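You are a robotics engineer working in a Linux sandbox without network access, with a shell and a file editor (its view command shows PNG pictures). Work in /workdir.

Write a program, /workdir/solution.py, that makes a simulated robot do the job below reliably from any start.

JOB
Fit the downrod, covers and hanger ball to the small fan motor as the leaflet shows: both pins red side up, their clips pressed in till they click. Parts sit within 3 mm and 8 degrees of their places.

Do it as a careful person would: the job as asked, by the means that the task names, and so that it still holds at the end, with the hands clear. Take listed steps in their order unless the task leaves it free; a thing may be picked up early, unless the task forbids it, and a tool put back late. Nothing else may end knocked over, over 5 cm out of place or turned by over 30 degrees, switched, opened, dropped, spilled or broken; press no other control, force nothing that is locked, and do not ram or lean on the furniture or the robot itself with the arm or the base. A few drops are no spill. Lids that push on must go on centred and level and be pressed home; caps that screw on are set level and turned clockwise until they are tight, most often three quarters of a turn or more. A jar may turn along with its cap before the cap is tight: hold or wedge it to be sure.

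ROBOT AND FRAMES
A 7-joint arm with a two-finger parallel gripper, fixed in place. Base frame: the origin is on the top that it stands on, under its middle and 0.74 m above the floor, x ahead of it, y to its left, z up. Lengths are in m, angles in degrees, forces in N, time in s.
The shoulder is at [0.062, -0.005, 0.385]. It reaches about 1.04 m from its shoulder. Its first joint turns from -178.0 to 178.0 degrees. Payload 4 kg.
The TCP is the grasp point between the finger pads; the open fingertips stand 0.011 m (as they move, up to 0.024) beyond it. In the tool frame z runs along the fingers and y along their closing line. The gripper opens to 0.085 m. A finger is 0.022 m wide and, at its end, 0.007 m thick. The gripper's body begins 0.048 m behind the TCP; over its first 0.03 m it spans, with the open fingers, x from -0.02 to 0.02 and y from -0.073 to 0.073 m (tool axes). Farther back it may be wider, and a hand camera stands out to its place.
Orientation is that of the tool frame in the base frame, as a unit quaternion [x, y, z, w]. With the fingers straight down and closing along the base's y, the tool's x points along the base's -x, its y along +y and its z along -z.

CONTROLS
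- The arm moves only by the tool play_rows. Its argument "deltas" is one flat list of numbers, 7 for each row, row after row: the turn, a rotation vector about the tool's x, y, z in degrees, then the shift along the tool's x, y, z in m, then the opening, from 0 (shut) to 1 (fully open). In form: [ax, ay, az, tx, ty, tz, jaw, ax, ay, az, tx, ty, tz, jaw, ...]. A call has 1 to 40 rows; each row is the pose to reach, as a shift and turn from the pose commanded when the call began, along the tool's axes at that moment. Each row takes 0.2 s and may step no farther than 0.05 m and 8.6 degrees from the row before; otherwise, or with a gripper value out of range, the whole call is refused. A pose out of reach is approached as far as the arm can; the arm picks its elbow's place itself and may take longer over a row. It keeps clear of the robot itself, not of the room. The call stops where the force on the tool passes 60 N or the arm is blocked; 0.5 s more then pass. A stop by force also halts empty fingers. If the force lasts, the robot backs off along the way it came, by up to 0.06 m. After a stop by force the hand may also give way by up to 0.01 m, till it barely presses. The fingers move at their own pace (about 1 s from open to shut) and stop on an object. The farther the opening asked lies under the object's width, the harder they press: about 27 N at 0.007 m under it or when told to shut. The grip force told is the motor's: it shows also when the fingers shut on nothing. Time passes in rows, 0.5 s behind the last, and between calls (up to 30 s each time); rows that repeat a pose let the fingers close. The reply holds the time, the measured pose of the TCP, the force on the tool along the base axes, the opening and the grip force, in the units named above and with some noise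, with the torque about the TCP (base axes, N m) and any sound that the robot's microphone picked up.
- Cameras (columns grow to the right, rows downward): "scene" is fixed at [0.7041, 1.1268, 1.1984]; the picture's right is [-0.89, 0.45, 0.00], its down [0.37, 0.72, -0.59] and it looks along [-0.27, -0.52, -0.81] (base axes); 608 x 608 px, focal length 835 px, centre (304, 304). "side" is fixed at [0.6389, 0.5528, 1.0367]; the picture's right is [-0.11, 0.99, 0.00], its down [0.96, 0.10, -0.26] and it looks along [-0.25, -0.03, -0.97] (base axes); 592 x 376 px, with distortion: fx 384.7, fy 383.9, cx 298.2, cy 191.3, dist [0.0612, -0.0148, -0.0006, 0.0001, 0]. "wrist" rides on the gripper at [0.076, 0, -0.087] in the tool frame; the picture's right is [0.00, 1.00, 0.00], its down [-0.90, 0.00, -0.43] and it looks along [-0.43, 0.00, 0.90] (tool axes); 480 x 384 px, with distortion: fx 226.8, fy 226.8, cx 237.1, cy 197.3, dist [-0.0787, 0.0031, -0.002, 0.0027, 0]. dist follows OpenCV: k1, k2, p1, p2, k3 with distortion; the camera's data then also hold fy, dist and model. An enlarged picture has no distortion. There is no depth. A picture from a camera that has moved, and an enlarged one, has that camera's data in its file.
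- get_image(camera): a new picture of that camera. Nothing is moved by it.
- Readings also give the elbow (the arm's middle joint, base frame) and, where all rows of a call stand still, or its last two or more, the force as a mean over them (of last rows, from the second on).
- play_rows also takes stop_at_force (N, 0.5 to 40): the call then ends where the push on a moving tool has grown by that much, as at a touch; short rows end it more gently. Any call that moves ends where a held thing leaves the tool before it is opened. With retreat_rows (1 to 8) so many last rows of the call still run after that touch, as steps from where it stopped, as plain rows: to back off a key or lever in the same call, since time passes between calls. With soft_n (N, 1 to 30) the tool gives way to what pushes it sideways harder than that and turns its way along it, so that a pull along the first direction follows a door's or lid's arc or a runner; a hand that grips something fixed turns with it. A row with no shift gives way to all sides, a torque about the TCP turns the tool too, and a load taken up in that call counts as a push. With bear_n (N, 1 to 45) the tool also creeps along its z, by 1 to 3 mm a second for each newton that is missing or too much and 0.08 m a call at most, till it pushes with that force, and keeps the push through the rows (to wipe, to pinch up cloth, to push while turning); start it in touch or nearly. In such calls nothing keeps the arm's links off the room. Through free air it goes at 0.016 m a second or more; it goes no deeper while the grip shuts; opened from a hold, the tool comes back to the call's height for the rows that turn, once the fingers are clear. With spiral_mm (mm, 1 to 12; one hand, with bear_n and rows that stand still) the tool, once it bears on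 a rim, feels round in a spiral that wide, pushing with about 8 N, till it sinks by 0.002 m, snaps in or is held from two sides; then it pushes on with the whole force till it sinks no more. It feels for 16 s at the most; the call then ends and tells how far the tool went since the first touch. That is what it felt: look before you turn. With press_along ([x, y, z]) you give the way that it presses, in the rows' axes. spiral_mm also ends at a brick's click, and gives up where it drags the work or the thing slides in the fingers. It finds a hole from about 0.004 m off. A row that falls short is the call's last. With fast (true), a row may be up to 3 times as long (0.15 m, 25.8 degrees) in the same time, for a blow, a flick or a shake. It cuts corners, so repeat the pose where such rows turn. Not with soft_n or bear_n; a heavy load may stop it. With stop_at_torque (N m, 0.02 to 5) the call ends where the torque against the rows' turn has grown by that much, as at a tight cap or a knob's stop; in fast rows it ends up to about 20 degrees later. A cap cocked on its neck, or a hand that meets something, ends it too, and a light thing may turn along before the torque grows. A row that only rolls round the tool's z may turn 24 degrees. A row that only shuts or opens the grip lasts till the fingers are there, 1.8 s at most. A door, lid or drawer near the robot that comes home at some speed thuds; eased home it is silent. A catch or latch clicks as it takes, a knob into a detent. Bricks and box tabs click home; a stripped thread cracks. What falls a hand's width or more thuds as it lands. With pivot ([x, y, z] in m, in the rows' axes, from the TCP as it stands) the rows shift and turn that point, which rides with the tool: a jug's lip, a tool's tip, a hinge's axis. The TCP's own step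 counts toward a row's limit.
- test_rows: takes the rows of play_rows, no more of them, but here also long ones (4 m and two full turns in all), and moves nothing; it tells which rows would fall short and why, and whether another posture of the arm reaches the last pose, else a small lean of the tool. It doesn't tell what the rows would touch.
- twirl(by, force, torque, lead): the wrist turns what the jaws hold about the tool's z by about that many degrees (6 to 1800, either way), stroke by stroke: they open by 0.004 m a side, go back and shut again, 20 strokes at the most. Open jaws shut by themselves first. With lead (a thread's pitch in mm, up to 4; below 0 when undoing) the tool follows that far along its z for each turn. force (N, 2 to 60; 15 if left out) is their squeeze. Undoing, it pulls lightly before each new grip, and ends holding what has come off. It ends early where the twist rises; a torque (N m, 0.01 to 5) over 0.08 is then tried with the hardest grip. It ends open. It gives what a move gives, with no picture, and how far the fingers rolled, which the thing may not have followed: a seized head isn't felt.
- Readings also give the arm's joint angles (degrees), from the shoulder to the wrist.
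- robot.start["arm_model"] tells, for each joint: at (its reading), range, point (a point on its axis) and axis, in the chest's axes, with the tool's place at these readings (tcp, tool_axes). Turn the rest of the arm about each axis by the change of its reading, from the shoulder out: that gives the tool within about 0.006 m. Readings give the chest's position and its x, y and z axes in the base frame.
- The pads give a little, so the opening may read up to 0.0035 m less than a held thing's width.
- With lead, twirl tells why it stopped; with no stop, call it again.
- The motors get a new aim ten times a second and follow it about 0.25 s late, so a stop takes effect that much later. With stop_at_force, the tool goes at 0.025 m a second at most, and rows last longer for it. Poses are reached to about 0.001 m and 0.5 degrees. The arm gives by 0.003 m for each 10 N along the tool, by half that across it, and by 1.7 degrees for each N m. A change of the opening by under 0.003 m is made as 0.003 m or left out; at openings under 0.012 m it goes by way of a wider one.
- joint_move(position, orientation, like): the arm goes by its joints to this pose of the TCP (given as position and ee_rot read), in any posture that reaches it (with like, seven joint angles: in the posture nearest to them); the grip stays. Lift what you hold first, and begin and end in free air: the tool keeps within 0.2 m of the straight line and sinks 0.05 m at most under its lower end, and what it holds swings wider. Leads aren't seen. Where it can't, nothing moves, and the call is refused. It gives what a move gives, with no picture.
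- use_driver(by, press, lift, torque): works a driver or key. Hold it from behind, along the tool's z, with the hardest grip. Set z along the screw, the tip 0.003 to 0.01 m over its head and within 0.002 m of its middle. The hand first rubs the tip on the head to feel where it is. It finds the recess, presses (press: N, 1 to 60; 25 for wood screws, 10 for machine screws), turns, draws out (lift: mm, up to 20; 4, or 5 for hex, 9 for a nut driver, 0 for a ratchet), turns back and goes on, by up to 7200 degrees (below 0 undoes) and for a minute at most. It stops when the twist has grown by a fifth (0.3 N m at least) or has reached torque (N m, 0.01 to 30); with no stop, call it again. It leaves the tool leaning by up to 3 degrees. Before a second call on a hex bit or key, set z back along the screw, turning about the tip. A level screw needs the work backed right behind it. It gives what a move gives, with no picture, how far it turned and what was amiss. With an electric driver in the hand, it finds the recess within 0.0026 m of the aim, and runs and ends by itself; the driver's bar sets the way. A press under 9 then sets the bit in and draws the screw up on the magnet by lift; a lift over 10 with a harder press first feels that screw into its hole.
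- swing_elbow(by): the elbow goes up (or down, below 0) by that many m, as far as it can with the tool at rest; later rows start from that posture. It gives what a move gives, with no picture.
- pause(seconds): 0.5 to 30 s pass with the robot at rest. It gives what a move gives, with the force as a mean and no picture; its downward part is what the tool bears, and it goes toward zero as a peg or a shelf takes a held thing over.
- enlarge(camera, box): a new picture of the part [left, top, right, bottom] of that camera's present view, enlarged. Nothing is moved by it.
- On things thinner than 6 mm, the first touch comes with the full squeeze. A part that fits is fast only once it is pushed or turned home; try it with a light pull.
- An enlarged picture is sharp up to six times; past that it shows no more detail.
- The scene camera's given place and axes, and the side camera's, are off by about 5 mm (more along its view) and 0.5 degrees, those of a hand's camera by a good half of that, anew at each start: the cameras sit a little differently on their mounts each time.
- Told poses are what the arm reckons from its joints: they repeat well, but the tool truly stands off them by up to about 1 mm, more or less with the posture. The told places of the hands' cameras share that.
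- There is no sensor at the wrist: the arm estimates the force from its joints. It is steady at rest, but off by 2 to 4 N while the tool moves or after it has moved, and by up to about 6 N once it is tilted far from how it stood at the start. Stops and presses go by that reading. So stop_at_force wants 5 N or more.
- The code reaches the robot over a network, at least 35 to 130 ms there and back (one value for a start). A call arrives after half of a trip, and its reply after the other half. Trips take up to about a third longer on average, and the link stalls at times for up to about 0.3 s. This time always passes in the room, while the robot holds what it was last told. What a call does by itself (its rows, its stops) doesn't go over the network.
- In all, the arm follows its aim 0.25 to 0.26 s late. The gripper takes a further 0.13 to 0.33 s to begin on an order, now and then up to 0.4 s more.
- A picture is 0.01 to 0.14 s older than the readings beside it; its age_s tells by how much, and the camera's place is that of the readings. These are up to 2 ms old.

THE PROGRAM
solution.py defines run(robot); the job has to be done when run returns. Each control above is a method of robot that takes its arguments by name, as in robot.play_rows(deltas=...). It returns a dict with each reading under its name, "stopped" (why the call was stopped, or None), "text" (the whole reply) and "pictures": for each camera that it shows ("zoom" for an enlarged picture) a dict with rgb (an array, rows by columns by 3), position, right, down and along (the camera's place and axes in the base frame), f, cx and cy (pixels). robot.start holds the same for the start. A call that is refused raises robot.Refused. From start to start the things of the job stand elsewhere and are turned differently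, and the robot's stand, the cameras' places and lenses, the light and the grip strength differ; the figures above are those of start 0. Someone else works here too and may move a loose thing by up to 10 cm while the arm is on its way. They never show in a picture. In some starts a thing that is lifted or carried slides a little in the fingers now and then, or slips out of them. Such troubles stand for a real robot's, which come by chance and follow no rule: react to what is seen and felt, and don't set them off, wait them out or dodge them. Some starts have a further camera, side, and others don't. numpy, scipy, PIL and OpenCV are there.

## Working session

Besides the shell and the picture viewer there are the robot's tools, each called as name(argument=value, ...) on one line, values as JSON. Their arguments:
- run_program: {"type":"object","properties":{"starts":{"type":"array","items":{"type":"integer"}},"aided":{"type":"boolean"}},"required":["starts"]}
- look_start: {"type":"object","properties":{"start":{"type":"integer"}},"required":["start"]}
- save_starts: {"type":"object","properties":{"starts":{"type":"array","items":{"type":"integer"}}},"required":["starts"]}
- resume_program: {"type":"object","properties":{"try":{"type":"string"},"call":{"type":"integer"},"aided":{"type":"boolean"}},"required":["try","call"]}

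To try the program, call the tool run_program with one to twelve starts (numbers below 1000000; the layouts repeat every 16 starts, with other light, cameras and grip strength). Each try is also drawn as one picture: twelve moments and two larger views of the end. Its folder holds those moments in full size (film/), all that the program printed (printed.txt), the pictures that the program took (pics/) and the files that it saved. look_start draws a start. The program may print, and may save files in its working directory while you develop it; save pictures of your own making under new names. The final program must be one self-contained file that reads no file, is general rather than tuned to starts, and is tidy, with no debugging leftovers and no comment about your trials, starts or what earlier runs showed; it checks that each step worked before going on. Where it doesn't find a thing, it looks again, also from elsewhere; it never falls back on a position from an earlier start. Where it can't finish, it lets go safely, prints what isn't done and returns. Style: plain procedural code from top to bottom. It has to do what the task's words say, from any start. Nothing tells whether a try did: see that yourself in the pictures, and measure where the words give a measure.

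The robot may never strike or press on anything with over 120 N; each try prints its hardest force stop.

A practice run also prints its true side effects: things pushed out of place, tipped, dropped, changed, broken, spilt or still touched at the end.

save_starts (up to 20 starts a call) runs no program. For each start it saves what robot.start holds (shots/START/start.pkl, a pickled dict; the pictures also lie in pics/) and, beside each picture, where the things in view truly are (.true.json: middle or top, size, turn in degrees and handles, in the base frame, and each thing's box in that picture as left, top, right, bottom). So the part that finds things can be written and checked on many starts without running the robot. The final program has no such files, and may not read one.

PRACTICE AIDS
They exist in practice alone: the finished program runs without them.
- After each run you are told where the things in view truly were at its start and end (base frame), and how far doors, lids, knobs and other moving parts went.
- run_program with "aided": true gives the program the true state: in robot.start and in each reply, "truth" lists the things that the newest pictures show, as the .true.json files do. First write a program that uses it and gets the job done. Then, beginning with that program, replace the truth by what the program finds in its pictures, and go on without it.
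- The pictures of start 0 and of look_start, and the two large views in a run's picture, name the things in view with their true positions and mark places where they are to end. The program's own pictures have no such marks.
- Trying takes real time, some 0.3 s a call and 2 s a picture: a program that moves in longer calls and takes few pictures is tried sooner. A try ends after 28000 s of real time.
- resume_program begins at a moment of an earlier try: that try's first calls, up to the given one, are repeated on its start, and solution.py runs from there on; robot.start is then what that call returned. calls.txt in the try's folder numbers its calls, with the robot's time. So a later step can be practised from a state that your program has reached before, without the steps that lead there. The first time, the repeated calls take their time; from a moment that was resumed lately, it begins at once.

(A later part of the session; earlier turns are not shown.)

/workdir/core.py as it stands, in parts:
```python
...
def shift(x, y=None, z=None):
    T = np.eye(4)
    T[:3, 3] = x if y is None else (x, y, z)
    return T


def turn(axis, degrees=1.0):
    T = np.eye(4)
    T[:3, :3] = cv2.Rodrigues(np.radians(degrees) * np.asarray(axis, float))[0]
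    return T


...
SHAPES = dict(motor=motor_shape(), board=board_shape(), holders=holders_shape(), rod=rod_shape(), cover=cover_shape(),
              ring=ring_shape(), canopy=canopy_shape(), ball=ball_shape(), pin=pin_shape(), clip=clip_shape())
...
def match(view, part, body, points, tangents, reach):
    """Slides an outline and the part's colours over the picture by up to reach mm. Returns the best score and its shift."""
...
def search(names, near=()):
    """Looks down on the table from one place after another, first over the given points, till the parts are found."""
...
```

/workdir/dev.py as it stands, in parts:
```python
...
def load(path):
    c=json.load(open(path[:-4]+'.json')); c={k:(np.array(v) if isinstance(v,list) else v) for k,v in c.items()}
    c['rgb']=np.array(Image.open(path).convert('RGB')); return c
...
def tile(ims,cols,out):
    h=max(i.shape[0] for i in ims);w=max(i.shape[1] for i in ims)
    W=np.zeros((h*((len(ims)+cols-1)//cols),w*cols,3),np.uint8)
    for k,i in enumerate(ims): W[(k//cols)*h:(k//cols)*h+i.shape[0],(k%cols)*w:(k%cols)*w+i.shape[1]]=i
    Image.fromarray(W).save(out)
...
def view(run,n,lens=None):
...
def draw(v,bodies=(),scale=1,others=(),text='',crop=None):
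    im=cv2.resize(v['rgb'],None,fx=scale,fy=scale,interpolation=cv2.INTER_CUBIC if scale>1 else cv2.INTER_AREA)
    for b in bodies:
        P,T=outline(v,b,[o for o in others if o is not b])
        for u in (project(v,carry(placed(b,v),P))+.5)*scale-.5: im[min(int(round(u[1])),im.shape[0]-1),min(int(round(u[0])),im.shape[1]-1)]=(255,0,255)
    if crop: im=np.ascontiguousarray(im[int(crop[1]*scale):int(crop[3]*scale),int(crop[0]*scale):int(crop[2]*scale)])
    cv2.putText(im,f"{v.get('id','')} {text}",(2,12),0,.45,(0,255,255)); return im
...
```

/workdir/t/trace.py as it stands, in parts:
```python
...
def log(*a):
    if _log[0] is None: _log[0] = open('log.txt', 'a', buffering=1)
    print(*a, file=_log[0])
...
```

```bash
cd /workdir; for s in 222; do grep -n "RECOGNISE\|LIKELIEST\|TROUBLE\|>> over\|>> search" runs/029_start$s/log.txt | cut -c1-170 | head -70; done; ls runs/029_start222 | head -30
```

```text
38:>> search
50:LIKELIEST cover of 1 q 0.86 colour 0.96 [ 297.9 -102.7    8.1] [ 0.2 -0.1  0. ] cpu 0
51:RECOGNISE cover True False [ 298.1 -103.3    9. ] [ 0.2  0.  -0. ] cpu 0
56:LIKELIEST rod of 1 q 0.96 colour 1.00 [175.6  65.    9.3] [24.2 -0.1 -0.1] cpu 0
57:RECOGNISE rod True None [175.  65.   9.] [25.  0.  0.] cpu 0
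62:LIKELIEST ball of 48 q 0.86 colour 0.97 [275.6  55.8   9.4] [150.   -0.   -0.2] cpu 3
63:RECOGNISE ball True False [275.9  55.5   9. ] [144.2  -0.    0. ] cpu 3
68:LIKELIEST lower pin of 16 q 0.93 colour 0.97 [  93.5 -133.7   16.1] [-2.4 -6.1  0.3] cpu 2
69:RECOGNISE lower pin True False [  97.  -133.3   16.5] [ 0.2 -6.6 -0. ] cpu 3
74:LIKELIEST upper pin of 112 q 0.59 colour 0.93 [ 253.4 -184.3   16. ] [134.  -16.1   0.6] cpu 6
75:RECOGNISE upper pin False False [ 254.8 -183.7   16.5] [144.2  -6.6   0. ] cpu 7
87:LIKELIEST canopy of 1 q 0.95 colour 0.99 [-205.9   42.2    9. ] [0.2 0.  0.1] cpu 0
88:RECOGNISE canopy True False [-205.3   40.7    9. ] [ 0.2  0.  -0. ] cpu 0
93:LIKELIEST ring of 4 q 0.92 colour 1.00 [-204.7 -179.3    9.9] [ 0.2 -0.2  0.1] cpu 1
94:RECOGNISE ring True False [-204.5 -180.2    9. ] [ 0.2  0.  -0. ] cpu 1
106:LIKELIEST upper pin of 112 q 0.48 colour 0.80 [-361.1 -129.8   14.4] [-0.7 -6.  87.1] cpu 5
107:RECOGNISE upper pin False False [-363.5 -128.9   16.5] [  0.2  -6.6 -90. ] cpu 6
119:LIKELIEST upper pin of 112 q 0.62 colour 0.93 [ 253.2 -183.8   15.7] [133.7 -17.6  -0.2] cpu 6
120:RECOGNISE upper pin False False [ 255.3 -184.5   16.5] [144.2  -6.6   0. ] cpu 7
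132:LIKELIEST upper pin of 112 q 0.74 colour 0.76 [-102.   119.1    4.5] [ 51.2   3.6 -90.7] cpu 4
133:RECOGNISE upper pin False False [-110.8  111.2   16.5] [48.2 -6.6 90. ] cpu 4
145:LIKELIEST upper pin of 112 q 0.60 colour 0.92 [ 253.2 -183.8   16. ] [133.6 -18.3   1.2] cpu 4
146:RECOGNISE upper pin False False [ 255.2 -183.8   16.5] [144.2  -6.6   0. ] cpu 5
154:TROUBLE not found: upper pin
calls.txt
film
film.png
log.txt
pics
printed.txt
solution.py
view001.pkl
view002.pkl
view003.pkl
view004.pkl
view005.pkl
view006.pkl
view007.pkl
view008.pkl
view009.pkl
view010.pkl
view011.pkl
view012.pkl
view013.pkl
view014.pkl
view015.pkl
view016.pkl
view017.pkl
view018.pkl
view019.pkl
view020.pkl
view021.pkl
view022.pkl
view023.pkl
```

```bash
cd /workdir; cat dev.py | head -90; cat ov.py; cat src/f_kit.py
```

```text
import json,numpy as np,cv2
from PIL import Image
def load(path):
    c=json.load(open(path[:-4]+'.json')); c={k:(np.array(v) if isinstance(v,list) else v) for k,v in c.items()}
    c['rgb']=np.array(Image.open(path).convert('RGB')); return c
def pr(c,P):
    d=np.array(P)-c['position']; z=d@c['along']
    return np.stack([c['f']*(d@c['right'])/z+c['cx']-.5,c['f']*(d@c['down'])/z+c['cy']-.5],-1)
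def rect(c,O,ex,ey,xr,yr,res=0.1,grid=5,shift=(0,0)):
    """rectified picture on a plane, mm grid"""
    xs=np.arange(xr[0],xr[1],res); ys=np.arange(yr[1],yr[0],-res)
    X,Y=np.meshgrid(xs,ys); P=np.array(O)+(X[...,None]*np.array(ex)+Y[...,None]*np.array(ey))/1000
    uv=(pr(c,P)+shift).astype(np.float32); im=cv2.remap(c['rgb'],uv[...,0],uv[...,1],cv2.INTER_CUBIC)
    ov=im.copy()
    for x in range(int(np.ceil(xr[0]/grid))*grid,int(xr[1]),grid):
        u=int(round((x-xr[0])/res)); cv2.line(ov,(u,0),(u,len(ys)),(0,255,255),1); 
    for y in range(int(np.ceil(yr[0]/grid))*grid,int(yr[1]),grid):
        v=int(round((yr[1]-y)/res)); cv2.line(ov,(0,v),(len(xs),v),(0,255,255),1)
    im=cv2.addWeighted(im,.75,ov,.25,0)
    for x in range(int(np.ceil(xr[0]/grid))*grid,int(xr[1]),grid): cv2.putText(im,str(x),(int((x-xr[0])/res)+1,10),0,.35,(255,0,255))
    for y in range(int(np.ceil(yr[0]/grid))*grid,int(yr[1]),grid): cv2.putText(im,str(y),(0,int((yr[1]-y)/res)-1),0,.35,(255,0,255))
    return im
def tile(ims,cols,out):
    h=max(i.shape[0] for i in ims);w=max(i.shape[1] for i in ims)
    W=np.zeros((h*((len(ims)+cols-1)//cols),w*cols,3),np.uint8)
    for k,i in enumerate(ims): W[(k//cols)*h:(k//cols)*h+i.shape[0],(k%cols)*w:(k%cols)*w+i.shape[1]]=i
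    Image.fromarray(W).save(out)
import pickle,core
from core import *
np.set_printoptions(precision=2,suppress=True,linewidth=200)
def lenses(): return dict(wrist=estimate(np.eye(4),[3,3,4,.3,.3,.3]),scene=estimate(np.eye(4),[5,5,10,.5,.5,.5]))
def view(run,n,lens=None):
    d=pickle.load(open(f'runs/{run}/view{n:03d}.pkl','rb')); p=d['picture']; p['rgb']=cv2.imdecode(p['rgb'],1)
    if lens is None:
        lens=lenses()
        for k in lens: lens[k]['T']=d['lens'][k]
    if 'arm' not in rig: set_up(types.SimpleNamespace(start=pickle.load(open('shots/0/start.pkl','rb'))))
    if 'arm' in d: rig['arm']=d['arm']
    rig['joints']=d['joints'] if 'joints' in d else (postures(d['tool'],np.zeros(7)) or [np.zeros(7)])[0]
    rig.update(tool=d['tool'],width=d['width'],mount=d['mount'],lens=lens,drift=d.get('drift',np.eye(4)))
    v=make_view(p,d['camera']); v.update(id=n,things=d['things'],truth=d['truth'],call=d['call'],reading=d['tool']); return v
def draw(v,bodies=(),scale=1,others=(),text='',crop=None):
    im=cv2.resize(v['rgb'],None,fx=scale,fy=scale,interpolation=cv2.INTER_CUBIC if scale>1 else cv2.INTER_AREA)
    for b in bodies:
        P,T=outline(v,b,[o for o in others if o is not b])
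        for u in (project(v,carry(placed(b,v),P))+.5)*scale-.5: im[min(int(round(u[1])),im.shape[0]-1),min(int(round(u[0])),im.shape[1]-1)]=(255,0,255)
    if crop: im=np.ascontiguousarray(im[int(crop[1]*scale):int(crop[3]*scale),int(crop[0]*scale):int(crop[2]*scale)])
    cv2.putText(im,f"{v.get('id','')} {text}",(2,12),0,.45,(0,255,255)); return im
def pt(T): return '%s %s'%(np.round(T[:3,3],2),np.round(Rotation.from_matrix(T[:3,:3]).as_euler('ZYX',degrees=True),2))
from scipy.spatial import cKDTree
from scipy.optimize import least_squares
def refine(pairs,unknowns,par,rebuild,reaches=(6,4,3,2),others=(),psig=2.0):
    """joint fit of poses and shape parameters; rebuild(par) resets the bodies' shapes"""
    keys=list(par); p00=np.array([par[k] for k in keys],float)
    for reach in reaches:
        rebuild(par); obs=[]; pairs=[(v,b) for v,b in pairs if len(outline(v,b,[o for o in others if o is not b])[0])>3]
        for v,b in pairs:
            P,T=outline(v,b,[o for o in others if o is not b]); px,n=pixels_and_normals(v,b,P,T); o,c=nearest_edges(v,px,n,reach)
            obs.append((P,T,px+o[:,None]*n,n,np.sqrt(c)))
        T0=[u['T'].copy() for u in unknowns]; last=[None]
        def res(x):
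            if last[0] is None or np.any(last[0]!=x[:len(keys)]):
                par.update(zip(keys,x)); rebuild(par); last[0]=x[:len(keys)].copy()
            out=[(x[:len(keys)]-p00)/psig]
            for i,u in enumerate(unknowns):
                d=x[len(keys)+6*i:][:6]; u['T']=T0[i]@shift(d[:3])@turn(d[3:]); E=inverse(u['prior'])@u['T']; out.append(np.r_[E[:3,3],turn_vector(E)]/u['spread'])
            for (v,b),(P,T,t,n,c) in zip(pairs,obs):
                Q,U=edges_from(b['shape'],carry(inverse(placed(b,v)),eye_pose(v)[:3,3]))
                j=cKDTree(np.c_[Q,3*U]).query(np.c_[P,3*T])[1]
                Q=Q[j]+U[j]*np.sum((P-Q[j])*U[j],1)[:,None]
                r=np.sum((project(v,carry(placed(b,v),Q))-t)*n,1); s=0.4*reach
                out.append(c*r/np.sqrt(1+(r/s)**2))
            return np.concatenate(out)
        x=np.r_[[par[k] for k in keys],np.zeros(6*len(unknowns))]
        for it in range(3):
            r=res(x); J=np.array([(res(x+0.004*e)-r)/0.004 for e in np.eye(len(x))]).T
            d=np.linalg.lstsq(J,-r,rcond=None)[0]
            x=min((x+a*d for a in (0,.1,.3,.6,1)),key=lambda y:np.sum(res(y)**2))
        res(x)
    print({k:round(float(v),2) for k,v in par.items()},np.array([support(v,b,others) for v,b in pairs]))

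import types,glob
def truth_of(n):
    tr={}
    for f in sorted(glob.glob(f'shots/{n}/pics/*.true.json')):
        for t in json.load(open(f))['things']: tr[(t['name'],tuple(t['centre']))]=t
    return list(tr.values())
def true_things(tr):
    out={}
    rod=[t for t in tr if 'short' in t['name']][0]
# ov.py run cols width names ids... : saved views with the outlines of the named things as believed when the picture was taken
import sys
from dev import *
run,cols,w,names=sys.argv[1],int(sys.argv[2]),int(sys.argv[3]),[n.replace('_',' ') for n in sys.argv[4].split(',') if n!='-']
ims=[]
for n in sys.argv[5:]:
    v=view(run,int(n)); B={k:dict(T=T,held=h,shape=SHAPES[k.split()[-1]]) for k,(T,h) in v['things'].items()}
    ims.append(draw(v,[B[k] for k in names if k in B],scale=min(w/v['rgb'].shape[1],0.8*w/v['rgb'].shape[0]),others=list(B.values())))
tile(ims,cols,'v/a.png'); print('ok')
# ---------------------------------------------------------------- finding the kit

def kit_from_colour(views):
    """The pose at which the green board, with the motor standing on it, best matches the views."""
    pitch, axis = 6.0, np.arange(-1250.0, 1251.0, 6.0)
    x, y = np.meshgrid(axis, axis)
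    layers = []
    for height in (BOARD_TOP, 45.0):
        green = np.zeros(x.shape, np.float32)
        for view in views:
            pixels = project(view, np.dstack([x, y, np.full(x.shape, height)]))
            r, g, b = np.moveaxis(sample(view["rgb"], pixels).astype(np.float32) + 3, -1, 0)
            green += np.where((g > 1.12 * r) & (g > 1.18 * b), 1.0, -0.3) * in_picture(view, pixels) * (r + g + b > 15)
        layers.append(np.clip(green, -0.3, 1))
    u, v = np.meshgrid(*[np.arange(-75, 76) * pitch] * 2)
    motor = cv2.filter2D(layers[1], -1, -2 * (np.hypot(u, v) < 98).astype(np.float32))
    best = (-np.inf, None)
    for yaw in range(0, 360, 3):
        outside = SHAPES["board"]["distance"](carry(turn(Z, -yaw), np.dstack([u, v, np.full(u.shape, BOARD_TOP)])))
        pattern = np.where(outside <= 0, np.hypot(u, v) > 150, -1.5 * (outside < 40)).astype(np.float32)
        _, score, _, (column, row) = cv2.minMaxLoc(cv2.filter2D(layers[0], -1, pattern) + motor)
        if score > best[0]:
            best = score, shift(axis[column], axis[row], 0) @ turn(Z, yaw)
    return best[1]


def place_kit(T):
    for name in ("motor", "board", "holders"):
        things[name] = estimate(T, [4, 4, 0.3, 0.03, 0.03, 0.5], SHAPES[name])


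def outward(point):
    """The azimuth that points away from the robot."""
    return heading(point - rig["arm"]["points"][0])


def over(x, y):
    """Brings the wrist camera high over a point of the kit frame, with the fingers out of the way."""
    point = carry(kit(), [x, y, BOARD_TOP])
    look_from(point - 115 * turn(Z, outward(point))[:3, 0], outward(point), -10, 460)
    return point


def find_kit():
    """Finds the board and the motor on it; where the guess is not borne out, looks from further places."""
    views = [snapshot("scene"), snapshot("wrist")]
    for azimuth in (0, 50, -50, 100, -100):
        place_kit(kit_from_colour(views))
        board = doubt(things["board"], [30, 30, 0.3, 0.03, 0.03, 4])
        try:
            over(0, -30)
            views.append(snapshot("wrist"))
            found = fit([(views[-1], board)], [board, rig["lens"]["wrist"]], 40, [things["motor"]])[0, 0]
            if found > 0.5:
                return place_kit(board["T"])
        except Trouble:
            pass
        things.clear()
        travel(turn(Z, azimuth) @ shift(480, 0, 420) @ hand_turn(0, -20))
        views.append(snapshot("wrist"))
    raise Trouble("the kit was not found")


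def calibrate():
    """Measures how both cameras really sit, on the coupling and on the fingers."""
    motor, board, lens = things["motor"], things["board"], rig["lens"]
    coupling, pairs = carry(kit(), [0, 0, 105]), []
    set_jaws(50)
    for azimuth in (-80, 0, 80):
        T = shift(coupling + [0, 0, 80]) @ hand_turn(outward(coupling) + azimuth)
        glide(T) if pairs else travel(T)
        pairs.append((close_up("wrist", coupling, 90), motor))
    unknowns = [motor, lens["wrist"]] + [view["drift"] for view, _ in pairs]
    fit(pairs, unknowns, 15)
    for opening in (50, 14):
        set_jaws(opening)
        view = close_up("wrist", carry(rig["tool"], [6, 0, 0]), max(45, opening + 25))
        pairs.append((view, estimate(np.eye(4), [1] * 6, fingers_shape(view["width"]), held=True)))
    found = fit(pairs, unknowns, 2)
    if found[:, 0].min() < 0.6:
        raise Trouble("the motor's coupling was not recognised")
    place_kit(motor["T"])
    set_jaws(FULL_OPENING)


def calibrate_scene_camera():
    """Measures how the scene camera really stands, on the board and the coupling."""
    lens, motor = rig["lens"]["scene"], things["motor"]
    pairs = [(snapshot("scene"), things["board"])]
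    fit(pairs, [lens], 30, [motor])
    pairs.append((close_up("scene", carry(kit(), [0, 0, 105]), 90), motor))
    fit(pairs, [lens], 8, [motor])
    rely_on(lens, [0.7, 0.7, 1.5, 0.02, 0.02, 0.1])
```

```bash
cd /workdir; sed -n 68,76p runs/029_start222/log.txt | cut -c1-120; sed -n 110,120p runs/029_start222/log.txt | cut -c1-120; python3 - <<'E'
import pickle
for n in range(15,30):
    d=pickle.load(open(f'runs/029_start222/view{n:03d}.pkl','rb'))
    for t in d['truth'] or []:
        if 'pin' in t['name']: print(n,d['camera'],t)
E
```

```text
LIKELIEST lower pin of 16 q 0.93 colour 0.97 [  93.5 -133.7   16.1] [-2.4 -6.1  0.3] cpu 2
RECOGNISE lower pin True False [  97.  -133.3   16.5] [ 0.2 -6.6 -0. ] cpu 3
 #39 enlarge wrist
   view 20 wrist
 #40 enlarge scene
   view 21 scene
LIKELIEST upper pin of 112 q 0.59 colour 0.93 [ 253.4 -184.3   16. ] [134.  -16.1   0.6] cpu 6
RECOGNISE upper pin False False [ 254.8 -183.7   16.5] [144.2  -6.6   0. ] cpu 7
 #41 joint  t 73.6 [-251.6   -2.2  353.8] [ -65.6   -9.8 -180. ] F [-1.1  1.7  1.1] w 85.2   [-57  -3   8 121   0  52   
 #61 enlarge wrist
 #62 enlarge wrist
 #63 enlarge wrist
 #64 enlarge wrist
   view 30 wrist
 #65 enlarge wrist
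   view 31 wrist
 #66 enlarge scene
   view 32 scene
LIKELIEST upper pin of 112 q 0.62 colour 0.93 [ 253.2 -183.8   15.7] [133.7 -17.6  -0.2] cpu 6
RECOGNISE upper pin False False [ 255.3 -184.5   16.5] [144.2  -6.6   0. ] cpu 7
15 scene {'name': 'cross pin', 'centre': [0.703, -0.476, 0.01], 'size': [0.054, 0.012, 0.014], 'yaw': 137.0, 'tilt': 19, 'foot_top_z': [-0.005, 0.026]}
15 scene {'name': 'cross pin', 'centre': [0.516, -0.415, 0.014], 'size': [0.054, 0.012, 0.014], 'yaw': -2.0, 'tilt': 6, 'foot_top_z': [0.005, 0.024]}
16 wrist {'name': 'cross pin', 'centre': [0.703, -0.476, 0.01], 'size': [0.054, 0.012, 0.014], 'yaw': 137.0, 'tilt': 19, 'foot_top_z': [-0.005, 0.026]}
16 wrist {'name': 'cross pin', 'centre': [0.516, -0.415, 0.014], 'size': [0.054, 0.012, 0.014], 'yaw': -2.0, 'tilt': 6, 'foot_top_z': [0.005, 0.024]}
17 scene {'name': 'cross pin', 'centre': [0.703, -0.476, 0.01], 'size': [0.054, 0.012, 0.014], 'yaw': 137.0, 'tilt': 19, 'foot_top_z': [-0.005, 0.026]}
17 scene {'name': 'cross pin', 'centre': [0.516, -0.415, 0.014], 'size': [0.054, 0.012, 0.014], 'yaw': -2.0, 'tilt': 6, 'foot_top_z': [0.005, 0.024]}
18 wrist {'name': 'cross pin', 'centre': [0.703, -0.476, 0.01], 'size': [0.054, 0.012, 0.014], 'yaw': 137.0, 'tilt': 19, 'foot_top_z': [-0.005, 0.026]}
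18 wrist {'name': 'cross pin', 'centre': [0.516, -0.415, 0.014], 'size': [0.054, 0.012, 0.014], 'yaw': -2.0, 'tilt': 6, 'foot_top_z': [0.005, 0.024]}
19 scene {'name': 'cross pin', 'centre': [0.703, -0.476, 0.01], 'size': [0.054, 0.012, 0.014], 'yaw': 137.0, 'tilt': 19, 'foot_top_z': [-0.005, 0.026]}
19 scene {'name': 'cross pin', 'centre': [0.516, -0.415, 0.014], 'size': [0.054, 0.012, 0.014], 'yaw': -2.0, 'tilt': 6, 'foot_top_z': [0.005, 0.024]}
20 wrist {'name': 'cross pin', 'centre': [0.703, -0.476, 0.01], 'size': [0.054, 0.012, 0.014], 'yaw': 137.0, 'tilt': 19, 'foot_top_z': [-0.005, 0.026]}
20 wrist {'name': 'cross pin', 'centre': [0.516, -0.415, 0.014], 'size': [0.054, 0.012, 0.014], 'yaw': -2.0, 'tilt': 6, 'foot_top_z': [0.005, 0.024]}
21 scene {'name': 'cross pin', 'centre': [0.703, -0.476, 0.01], 'size': [0.054, 0.012, 0.014], 'yaw': 137.0, 'tilt': 19, 'foot_top_z': [-0.005, 0.026]}
21 scene {'name': 'cross pin', 'centre': [0.516, -0.415, 0.014], 'size': [0.054, 0.012, 0.014], 'yaw': -2.0, 'tilt': 6, 'foot_top_z': [0.005, 0.024]}
22 wrist {'name': 'cross pin', 'centre': [0.703, -0.476, 0.01], 'size': [0.054, 0.012, 0.014], 'yaw': 137.0, 'tilt': 19, 'foot_top_z': [-0.005, 0.026]}
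22 wrist {'name': 'cross pin', 'centre': [0.516, -0.415, 0.014], 'size': [0.054, 0.012, 0.014], 'yaw': -2.0, 'tilt': 6, 'foot_top_z': [0.005, 0.024]}
23 wrist {'name': 'cross pin', 'centre': [0.703, -0.476, 0.01], 'size': [0.054, 0.012, 0.014], 'yaw': 137.0, 'tilt': 19, 'foot_top_z': [-0.005, 0.026]}
23 wrist {'name': 'cross pin', 'centre': [0.516, -0.415, 0.014], 'size': [0.054, 0.012, 0.014], 'yaw': -2.0, 'tilt': 6, 'foot_top_z': [0.005, 0.024]}
24 scene {'name': 'cross pin', 'centre': [0.703, -0.476, 0.01], 'size': [0.054, 0.012, 0.014], 'yaw': 137.0, 'tilt': 19, 'foot_top_z': [-0.005, 0.026]}
24 scene {'name': 'cross pin', 'centre': [0.516, -0.415, 0.014], 'size': [0.054, 0.012, 0.014], 'yaw': -2.0, 'tilt': 6, 'foot_top_z': [0.005, 0.024]}
25 wrist {'name': 'cross pin', 'centre': [0.703, -0.476, 0.01], 'size': [0.054, 0.012, 0.014], 'yaw': 137.0, 'tilt': 19, 'foot_top_z': [-0.005, 0.026]}
25 wrist {'name': 'cross pin', 'centre': [0.516, -0.415, 0.014], 'size': [0.054, 0.012, 0.014], 'yaw': -2.0, 'tilt': 6, 'foot_top_z': [0.005, 0.024]}
26 scene {'name': 'cross pin', 'centre': [0.703, -0.476, 0.01], 'size': [0.054, 0.012, 0.014], 'yaw': 137.0, 'tilt': 19, 'foot_top_z': [-0.005, 0.026]}
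26 scene {'name': 'cross pin', 'centre': [0.516, -0.415, 0.014], 'size': [0.054, 0.012, 0.014], 'yaw': -2.0, 'tilt': 6, 'foot_top_z': [0.005, 0.024]}
27 wrist {'name': 'cross pin', 'centre': [0.703, -0.476, 0.01], 'size': [0.054, 0.012, 0.014], 'yaw': 137.0, 'tilt': 19, 'foot_top_z': [-0.005, 0.026]}
27 wrist {'name': 'cross pin', 'centre': [0.516, -0.415, 0.014], 'size': [0.054, 0.012, 0.014], 'yaw': -2.0, 'tilt': 6, 'foot_top_z': [0.005, 0.024]}
28 wrist {'name': 'cross pin', 'centre': [0.703, -0.476, 0.01], 'size': [0.054, 0.012, 0.014], 'yaw': 137.0, 'tilt': 19, 'foot_top_z': [-0.005, 0.026]}
28 wrist {'name': 'cross pin', 'centre': [0.516, -0.415, 0.014], 'size': [0.054, 0.012, 0.014], 'yaw': -2.0, 'tilt': 6, 'foot_top_z': [0.005, 0.024]}
29 scene {'name': 'cross pin', 'centre': [0.703, -0.476, 0.01], 'size': [0.054, 0.012, 0.014], 'yaw': 137.0, 'tilt': 19, 'foot_top_z': [-0.005, 0.026]}
29 scene {'name': 'cross pin', 'centre': [0.516, -0.415, 0.014], 'size': [0.054, 0.012, 0.014], 'yaw': -2.0, 'tilt': 6, 'foot_top_z': [0.005, 0.024]}
```

```bash
cd /workdir; rm -f v/a.png; cat > t/v222.py <<'E'
from dev import *
ims=[]
for n in (20,21,31,32):
    v=view('029_start222',n); K=v['things']['board'][0]
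    T=K@shift(253.2,-183.8,15.7)@turn(Z,133.7)@turn(Y,-17.6)
    ims.append(draw(v,[],scale=1.0)); ims.append(draw(v,[dict(T=T,held=False,shape=SHAPES['pin'])],scale=1.0))
ims=[cv2.resize(i,(400,int(400*i.shape[0]/i.shape[1]))) for i in ims]
tile(ims,4,'v/a.png'); print('ok')
E
python3 -m t.v222
```

```text
ok
```

View /workdir/v/a.png

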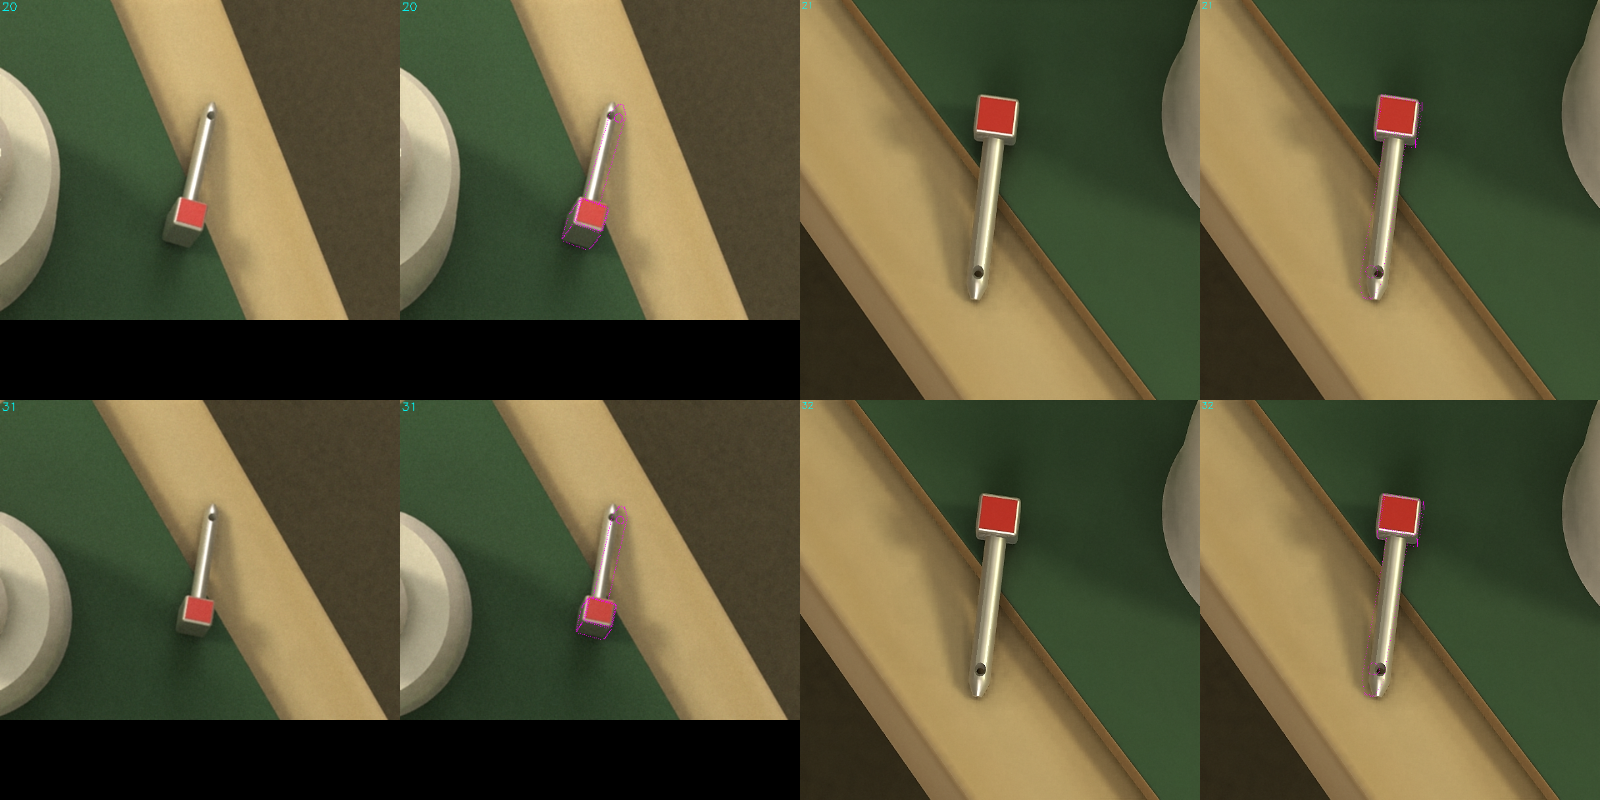

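```bash
cd /workdir; sed -n 90,130p dev.py; sed -n 150,283p src/c_vision.py
```

```text
    rod=[t for t in tr if 'short' in t['name']][0]
    K=shift(rod['centre'][0]*1000,rod['centre'][1]*1000,0)@turn(Z,rod['yaw']-25)@shift(-175,-65,0)
    for n in ('motor','board','holders'): out[n]=estimate(K,[1,1,.4,.05,.05,.3],SHAPES[n])
    k=0
    for t in tr:
        n=t['name'].split()[-1].replace('downrod','rod'); T=shift(np.array(t['centre'])*1000)@turn(Z,t['yaw'])
        if n=='pin':
            k+=1; R=turn(Y,-t['tilt']) if t['tilt']<60 else turn(Y,-5)@turn(X,90)
            out['pin %d'%k]=estimate(T@R@shift(16,0,0),[1]*6,SHAPES['pin'])
        elif n in ('rod','cover','ring','canopy','ball'):
            if t['tilt']>2: T=shift(T[:3,3])@turn(K[:3,0],t['tilt'])
            out[n]=estimate(T@shift(0,0,-SHAPES[n]['bound'][0][2]),[1]*6,SHAPES[n])
    for i,(x,y) in enumerate(CLIP_BLOCKS): out['clip %d'%(i+1)]=estimate(K@shift(x,y-3.5,13.2)@turn(X,1.),[1]*6,SHAPES['clip'])
    return out
def world(n):
    st=pickle.load(open(f'shots/{n}/start.pkl','rb')); set_up(types.SimpleNamespace(start=st)); things.update(true_things(truth_of(n))); return st
def state(run,n):
    s=pickle.load(open(f'runs/{run}/state{n:03d}.pkl','rb')); rig.clear(); things.clear(); rig.update(s['rig'])
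    for k,t in s['things'].items(): things[k]=dict(t,shape=SHAPES[k.split()[-1]])
def nearest_edges(view, body, pixels, normals, reach):
    """For each outline point the offset of the likeliest edge within reach, and how clear it is (0 to 1)."""
    offsets, halves = np.arange(-np.ceil(reach) - 1, np.ceil(reach) + 2), sides(view, body)
    strength = np.prod([edge_strength(view, pixels, normals, offsets + h) for h in halves], axis=0) ** (1 / len(halves))
    before, here, after = strength[:, :-2], strength[:, 1:-1], strength[:, 2:]
    clear = np.where((here >= before) & (here > after), here ** 2 / (here ** 2 + 2.5), 0)
    best = np.argmax(clear * here ** 0.3 * np.exp(-(offsets[1:-1] / reach) ** 2), axis=1)
    a, b, c, clear = (v[np.arange(len(best)), best] for v in (before, here, after, clear))
    return offsets[1:-1][best] + np.clip((c - a) / np.maximum(4 * b - 2 * a - 2 * c, 1e-6), -0.5, 0.5), clear


def support(view, body, others=(), reach=1.6):
    """The share of the body's outline in sight that lies on edges of the picture, and the share that is in sight."""
    points, tangents = outline(view, body, others)
    if len(points) < 12:
        return 0.0, 0.0
    offsets, clear = nearest_edges(view, body, *pixels_and_normals(view, body, points, tangents), reach)
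    return float(np.mean(clear * (np.abs(offsets) <= reach))), min(1.0, len(points) / len(body["shape"]["lines"]))


def edge_maps(view):
    """For twelve directions, how clearly an edge crosses each near every pixel."""
    if "maps" not in view:
        xx, xy, yy = (np.sum(view[a] * view[b], axis=2) for a, b in (("gx", "gx"), ("gx", "gy"), ("gy", "gy")))
        energy = xx + yy
        sharp = energy / (energy + 0.6 * cv2.dilate(energy, np.ones((3, 3))) + 5 * view["grain"] ** 2) / (energy + 1e-9)
        view["maps"] = []
        for a in np.arange(12) * np.pi / 12:
            c, s = float(np.cos(a)), float(np.sin(a))
            along = c * c * xx + 2 * c * s * xy + s * s * yy
            response = 1.6 * sharp * along * (along / (energy + 1e-9)) ** 4
            view["maps"].append(cv2.GaussianBlur(cv2.dilate(response, np.ones((2, 2))), (0, 0), 1.0))
    return view["maps"]


def colour_maps(view):
    """How well every pixel matches each of the parts' colours."""
    if "colours" not in view:
        r, g, b = np.moveaxis(cv2.GaussianBlur(view["rgb"].astype(np.float32) + 4, (0, 0), 0.8), -1, 0)

        def between(value, none, full):
            return np.clip((value - none) / (full - none), 0, 1)

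        grey = between(g / b, 1.48, 1.34) * between(r / g, 0.8, 0.9) * between(r / g, 1.25, 1.15)
        black = between(g, 150, 105) * between(g - r, 12, 6) * between(r - b, 40, 25)
        view["colours"] = dict(grey=grey, other=1 - grey, white=grey * between(g, 60, 110), black=black,
                               red=between(r / g, 1.25, 1.7) * between((g - b) / np.maximum(r - b, 1), 0.46, 0.34),
                               brass=between(g / b, 1.6, 2.1) * between(r / g, 0.95, 1.05))
    return view["colours"]


def patches(part, T, eye):
    """The colours and points by which a part standing at T is known from the eye."""
    sight = unit(carry(inverse(T), eye))
    return [(colour, carry(T, points)) for colour, points, facing in PAINT[part] if facing is None or sight @ facing > 0.3]


def slide(maps, pixels, reach):
    """The mean of each map at its pixel, for every shift of the pixels by up to reach."""
    side = 2 * reach + 1
    total = np.zeros((side, side), np.float32)
    for image, (u, v) in zip(maps, (np.floor(pixels + 1).astype(int) - reach).tolist()):
        window = image[max(v, 0):max(v + side, 0), max(u, 0):max(u + side, 0)]
        if window.size:
            total[max(-v, 0):max(-v, 0) + window.shape[0], max(-u, 0):max(-u, 0) + window.shape[1]] += window
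    return total / max(len(pixels), 1)


def shift_scores(view, body, pixels, normals, reach):
    """How well an outline lies on the edges when shifted by each step up to reach pixels."""
    maps = [edge_maps(view)[k] for k in np.round(np.arctan2(normals[:, 1], normals[:, 0]) / np.pi * 12).astype(int) % 12]
    return np.mean([slide(maps, pixels + half * normals, reach) for half in sides(view, body)], axis=0)


def best_shift(view, body, pixels, normals, reach):
    reach = int(np.ceil(reach))
    score = shift_scores(view, body, pixels, normals, reach)
    steps = np.arange(-reach, reach + 1) / reach
    row, column = np.unravel_index(np.argmax(score * (1 - 0.1 * (steps ** 2 + steps[:, None] ** 2))), score.shape)
    return np.array([column - reach, row - reach], float)


def solve(matches, unknowns, tolerance):
    """Moves the unknown poses so that the matched outline points fall on their edges."""
    where = {id(u): slice(6 * i, 6 * i + 6) for i, u in enumerate(unknowns)}
    for _ in range(3):
        errors = [inverse(u["prior"]) @ u["T"] for u in unknowns]
        H = block_diag(*[u["trust"] for u in unknowns])
        g = H @ np.concatenate([np.r_[E[:3, 3], turn_vector(E)] for E in errors])
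        for view, body, points, normals, targets, clear in matches:
            T = inverse(eye_pose(view)) @ placed(body, view)
            local = carry(T, points)
            flat = local[:, :2] / local[:, 2:]
            miss = np.sum((view["f"] * flat + view["centre"] - targets) * normals, axis=1)
            pull = view["f"] / local[:, 2:] * np.c_[normals, -np.sum(flat * normals, axis=1)]
            J = np.zeros((len(points), len(g)))
            to_tool = inverse(true_tool(view)) @ eye_pose(view)
            drifts = int(body["held"]) - int(view["camera"] == "wrist")
            for u, way, at in ((body, pull @ T[:3, :3], points), (view["lens"], -pull, local),
                               (view["drift"], drifts * pull @ to_tool[:3, :3].T, carry(to_tool, local))):
                if id(u) in where:
                    J[:, where[id(u)]] = np.c_[way, np.radians(np.cross(at, way))]
            noise = 0.3 ** 2 + (0.1 * pixels_per_mm(view, body)) ** 2
            weight = clear / (1 + (miss / tolerance) ** 2) ** 2 * 16 / (len(points) + 40) / noise
            H += J.T @ (J * weight[:, None])
            g += J.T @ (miss * weight)
        scatter = inverse(H)
        step = -scatter @ g
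        for u in unknowns:
            part = where[id(u)]
            u.update(T=u["T"] @ shift(step[part][:3]) @ turn(step[part][3:]), scatter=scatter[part, part])


def fit(pairs, unknowns, search=0.0, others=(), reaches=(9, 6, 4, 2.5, 2)):
    """Fits the unknowns to pairs of a view and a body, after a coarse search over so many mm.

    Returns each pair's support and share in sight."""
    for step, reach in enumerate(([None] if search else []) + list(reaches)):
        if step % 2 == 0 or search and step == 1:
            outlines = [(view, body, *outline(view, body, others)) for view, body in pairs]
        matches = []
        for view, body, points, tangents in outlines:
            if len(points) >= 12:
                pixels, normals = pixels_and_normals(view, body, points, tangents)
                if reach is None:
                    jump, clear = best_shift(view, body, pixels, normals, search * pixels_per_mm(view, body)), 0.5
                else:
                    offsets, clear = nearest_edges(view, body, pixels, normals, reach)
                    jump = offsets[:, None] * normals
                matches.append((view, body, points, normals, pixels + jump, clear))
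        solve(matches, unknowns, 0.7 * (reach or 1e3))
    return np.array([support(view, body, others) for view, body in pairs])
```

```bash
cd /workdir; sed -n 100,107p runs/029_start222/log.txt | cut -c1-120; sed -n 126,133p runs/029_start222/log.txt | cut -c1-120; rm -f v/a.png; cat > t/v222.py <<'E'
from dev import *
ims=[]
for n,P in ((28,(-361.1,-129.8,14.4,-0.7,-6,87.1)),(29,(-361.1,-129.8,14.4,-0.7,-6,87.1)),(34,(-102,119.1,4.5,51.2,3.6,-90.7)),(35,(-102,119.1,4.5,51.2,3.6,-90.7))):
    v=view('029_start222',n); K=v['things']['board'][0]
    T=K@shift(*P[:3])@turn(Z,P[3])@turn(Y,P[4])@turn(X,P[5])
    ims.append(draw(v,[dict(T=T,held=False,shape=SHAPES['pin'])],scale=1.0))
ims=[cv2.resize(i,(400,int(400*i.shape[0]/i.shape[1]))) for i in ims]
tile(ims,4,'v/a.png'); print('ok')
E
python3 -m t.v222; grep -h "LIKELIEST.*pin of" -A1 runs/0{17,19,25,26,27,29}_*/log.txt | grep -B1 "RECOGNISE.*False" | grep LIKELIEST | awk '{print $7,$9}' | sort | uniq -c | sort -k2 -n | tail -30
```

```text
 #56 enlarge wrist
   view 27 wrist
 #57 enlarge wrist
   view 28 wrist
 #58 enlarge scene
   view 29 scene
LIKELIEST upper pin of 112 q 0.48 colour 0.80 [-361.1 -129.8   14.4] [-0.7 -6.  87.1] cpu 5
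RECOGNISE upper pin False False [-363.5 -128.9   16.5] [  0.2  -6.6 -90. ] cpu 6
 #72 enlarge wrist
   view 33 wrist
 #73 enlarge wrist
   view 34 wrist
 #74 enlarge scene
   view 35 scene
LIKELIEST upper pin of 112 q 0.74 colour 0.76 [-102.   119.1    4.5] [ 51.2   3.6 -90.7] cpu 4
RECOGNISE upper pin False False [-110.8  111.2   16.5] [48.2 -6.6 90. ] cpu 4
ok
      1 0.91 0.97
      1 0.91 0.99
      2 0.91 0.92
      2 0.91 0.98
      3 0.91 0.96
      1 0.92 0.88
      1 0.92 0.89
      1 0.92 0.90
      1 0.92 0.92
      1 0.92 0.93
      1 0.92 0.96
      1 0.92 0.98
      2 0.92 0.91
      2 0.92 0.94
      2 0.92 0.95
      6 0.92 0.97
      1 0.93 0.88
      1 0.93 0.90
      1 0.93 0.93
      1 0.93 0.98
      2 0.93 0.92
      3 0.93 0.97
      1 0.94 0.87
      1 0.94 0.89
      1 0.94 0.92
      1 0.94 0.94
      1 0.94 0.97
      2 0.95 0.93
      1 0.96 1.00
      2 0.96 0.92
```

View /workdir/v/a.png

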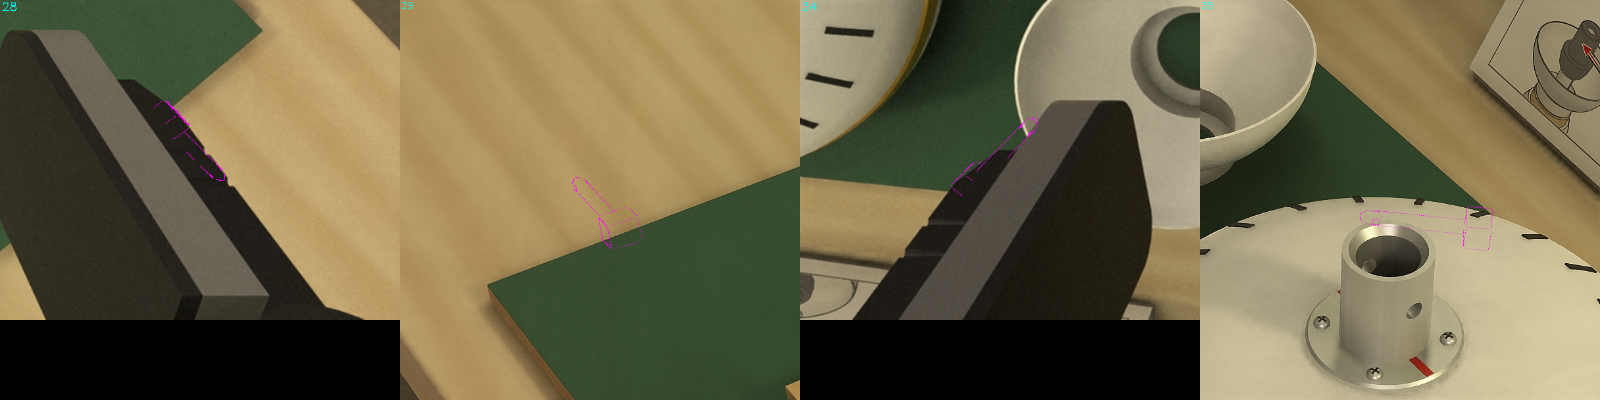

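```bash
cd /workdir; python3 - <<'E'
import glob,re
acc={};rej={}
for f in sorted(glob.glob('runs/0[12][0-9]_*/log.txt')):
    if int(f[5:8])<17: continue
    L=open(f).read().split('\n')
    for a,b in zip(L,L[1:]):
        if a.startswith('LIKELIEST') and b.startswith('RECOGNISE'):
            m=re.match(r'LIKELIEST (.*) of \d+ q ([\d.]+) colour ([\d.]+) (.*) cpu',a); k=m[1].split()[-1]
            ok=re.search(r'(True|False) (True|False|None)',b)[1]=='True'
            (acc if ok else rej).setdefault(k,[]).append((round(float(m[2])*float(m[3]),2),float(m[2]),f[5:17],re.sub(' +',' ',m[4])))
for k in acc:
    print(k,'accepted',len(acc[k]),'lowest'); [print('   ',x) for x in sorted(acc[k])[:4]]
    print(k,'rejected',len(rej.get(k,[])),'highest'); [print('   ',x) for x in sorted(rej.get(k,[]))[-5:]]
E
```

```text
cover accepted 75 lowest
    (0.73, 0.78, '027_start207', '[ -4.5 -173.3 8.3] [-89.9 0. 0.2]')
    (0.75, 0.81, '026_start191', '[ -4.7 -173.2 7.9] [-90. 0.1 0.2]')
    (0.77, 0.81, '029_start223', '[ -4.9 -173.6 8.3] [-90.3 -0. 0.2]')
    (0.77, 0.85, '019_start175', '[ -4.2 -173.2 8.4] [-89.9 0. 0.2]')
cover rejected 0 highest
rod accepted 74 lowest
    (0.65, 0.94, '029_start218', '[176.6 64.6 9.7] [25.5 -0.1 -0.7]')
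    (0.65, 0.96, '017_start131', '[175.8 63.9 10.5] [26.5 -0. 0.1]')
    (0.66, 0.95, '017_start135', '[176.6 62.7 10.4] [26.2 -0.1 -0.4]')
    (0.68, 0.97, '025_start186', '[176.5 63.6 10.1] [23.2 -0.3 -0.3]')
rod rejected 5 highest
    (0.26, 0.3, '029_start217', '[-68.2 86.7 14.8] [83.9 45. 89. ]')
    (0.38, 0.45, '029_start217', '[ 85.3 -47.7 8. ] [-16.6 1.2 -2. ]')
    (0.4, 0.61, '029_start217', '[ -77.9 -180.4 8.7] [90. 34.7 91.4]')
    (0.41, 0.5, '029_start217', '[187.2 163.5 1.4] [-33.9 -0.2 -1. ]')
    (0.57, 0.87, '029_start217', '[168.5 60.9 9. ] [24.4 3.4 -0.3]')
ball accepted 77 lowest
    (0.78, 0.8, '027_start207', '[276.1 55.2 9.6] [-30. 0.1 0.1]')
    (0.78, 0.93, '029_start218', '[275.6 57.2 9.4] [-29.9 0.1 0.2]')
    (0.79, 0.88, '029_start217', '[276.8 54.9 9.5] [150. 0.1 -0. ]')
    (0.81, 0.84, '025_start179', '[275.7 55.1 9.7] [-29.9 0.1 0.1]')
ball rejected 0 highest
pin accepted 281 lowest
    (0.58, 0.61, '027_start206', '[ 253.1 -183.9 15.8] [133.7 -16.8 0.8]')
    (0.59, 0.69, '029_start213', '[ 184.2 -198.9 10. ] [ -7.5 -3.4 -89.6]')
    (0.61, 0.66, '029_start214', '[ -6.2 -134.2 16.1] [156. -4.7 -1.8]')
    (0.61, 0.69, '017_start137', '[ -92.7 -195. 11.5] [-76.7 4.3 92.2]')
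pin rejected 86 highest
    (0.73, 0.78, '029_start217', '[ -37.7 -179.3 15.5] [-178.3 -5.5 -2.4]')
    (0.77, 0.79, '025_start183', '[ 201.8 -100.4 17. ] [-122.4 -5.7 1.6]')
    (0.8, 0.85, '019_start169', '[-107.3 -193.2 12.5] [-74.5 -2.9 0.3]')
    (0.87, 0.91, '029_start219', '[ 90.7 -200.5 9.5] [-112.6 14.2 -1.3]')
    (0.96, 0.96, '029_start220', '[ 93.8 -32.4 16.2] [ 60.4 -5.6 -86.4]')
canopy accepted 81 lowest
    (0.8, 0.89, '027_start206', '[-205.7 42.6 9. ] [ 0.1 -0. 0. ]')
    (0.81, 0.89, '027_start211', '[-245.6 -7.9 8.9] [-44.8 0.1 0. ]')
    (0.81, 0.91, '017_start132', '[-316.2 -63. 8.7] [-45.1 0.1 -0. ]')
    (0.81, 0.91, '025_start176', '[-206.1 62.6 8.9] [-89.8 0.1 -0.1]')
canopy rejected 23 highest
    (0.3, 0.31, '025_start179', '[-82.7 147.3 20.5] [90.1 50.3 -0.3]')
    (0.3, 0.33, '025_start179', '[-119. 149.4 20.4] [85.1 50.8 -0.4]')
    (0.3, 0.33, '025_start179', '[171.8 79.2 31.7] [ 0. 52.3 -1. ]')
    (0.3, 0.35, '025_start179', '[-51.4 139.9 22.9] [85.1 50.7 -0.3]')
    (0.31, 0.33, '025_start179', '[-63.8 148.5 18.4] [80.1 50. -1.1]')
ring accepted 73 lowest
    (0.82, 0.86, '017_start135', '[ -97.2 -198.7 7.3] [-90.1 14.3 0.5]')
    (0.82, 0.89, '029_start215', '[ -98.1 -198.7 6.8] [-89.9 14.3 0.3]')
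    (0.82, 0.98, '019_start158', '[-205.4 -178.7 7.2] [ 0. -0.2 -0.2]')
    (0.83, 0.95, '025_start184', '[-332.3 -98.5 10. ] [-45.1 0.9 0.1]')
ring rejected 0 highest
clip accepted 13 lowest
    (0.78, 0.78, '025_start177', '[-222.2 146.3 0.2] [-120.9 -0. 0. ]')
    (0.79, 0.79, '019_start175', '[ 20.5 -107. 9.7] [-80.9 -1.6 1.8]')
    (0.79, 0.79, '019_start175', '[-398.8 44.1 -0.2] [-32. 1.4 0.2]')
    (0.79, 0.79, '019_start175', '[-440.6 97.1 0. ] [-129. 0.2 -0.1]')
clip rejected 97 highest
    (0.82, 0.82, '025_start187', '[407.8 121.3 0.2] [136.1 0.4 -0. ]')
    (0.82, 0.82, '025_start187', '[409.3 121.8 0.2] [147. -0.8 -0. ]')
    (0.87, 0.87, '025_start177', '[-308.4 129.9 4.6] [-89.3 7.7 0.9]')
    (0.9, 0.94, '025_start187', '[89.1 57.9 11.8] [-149.2 0.6 -0.4]')
    (0.91, 0.91, '025_start187', '[61.4 85.4 9. ] [-129. -1.1 -0.5]')
```

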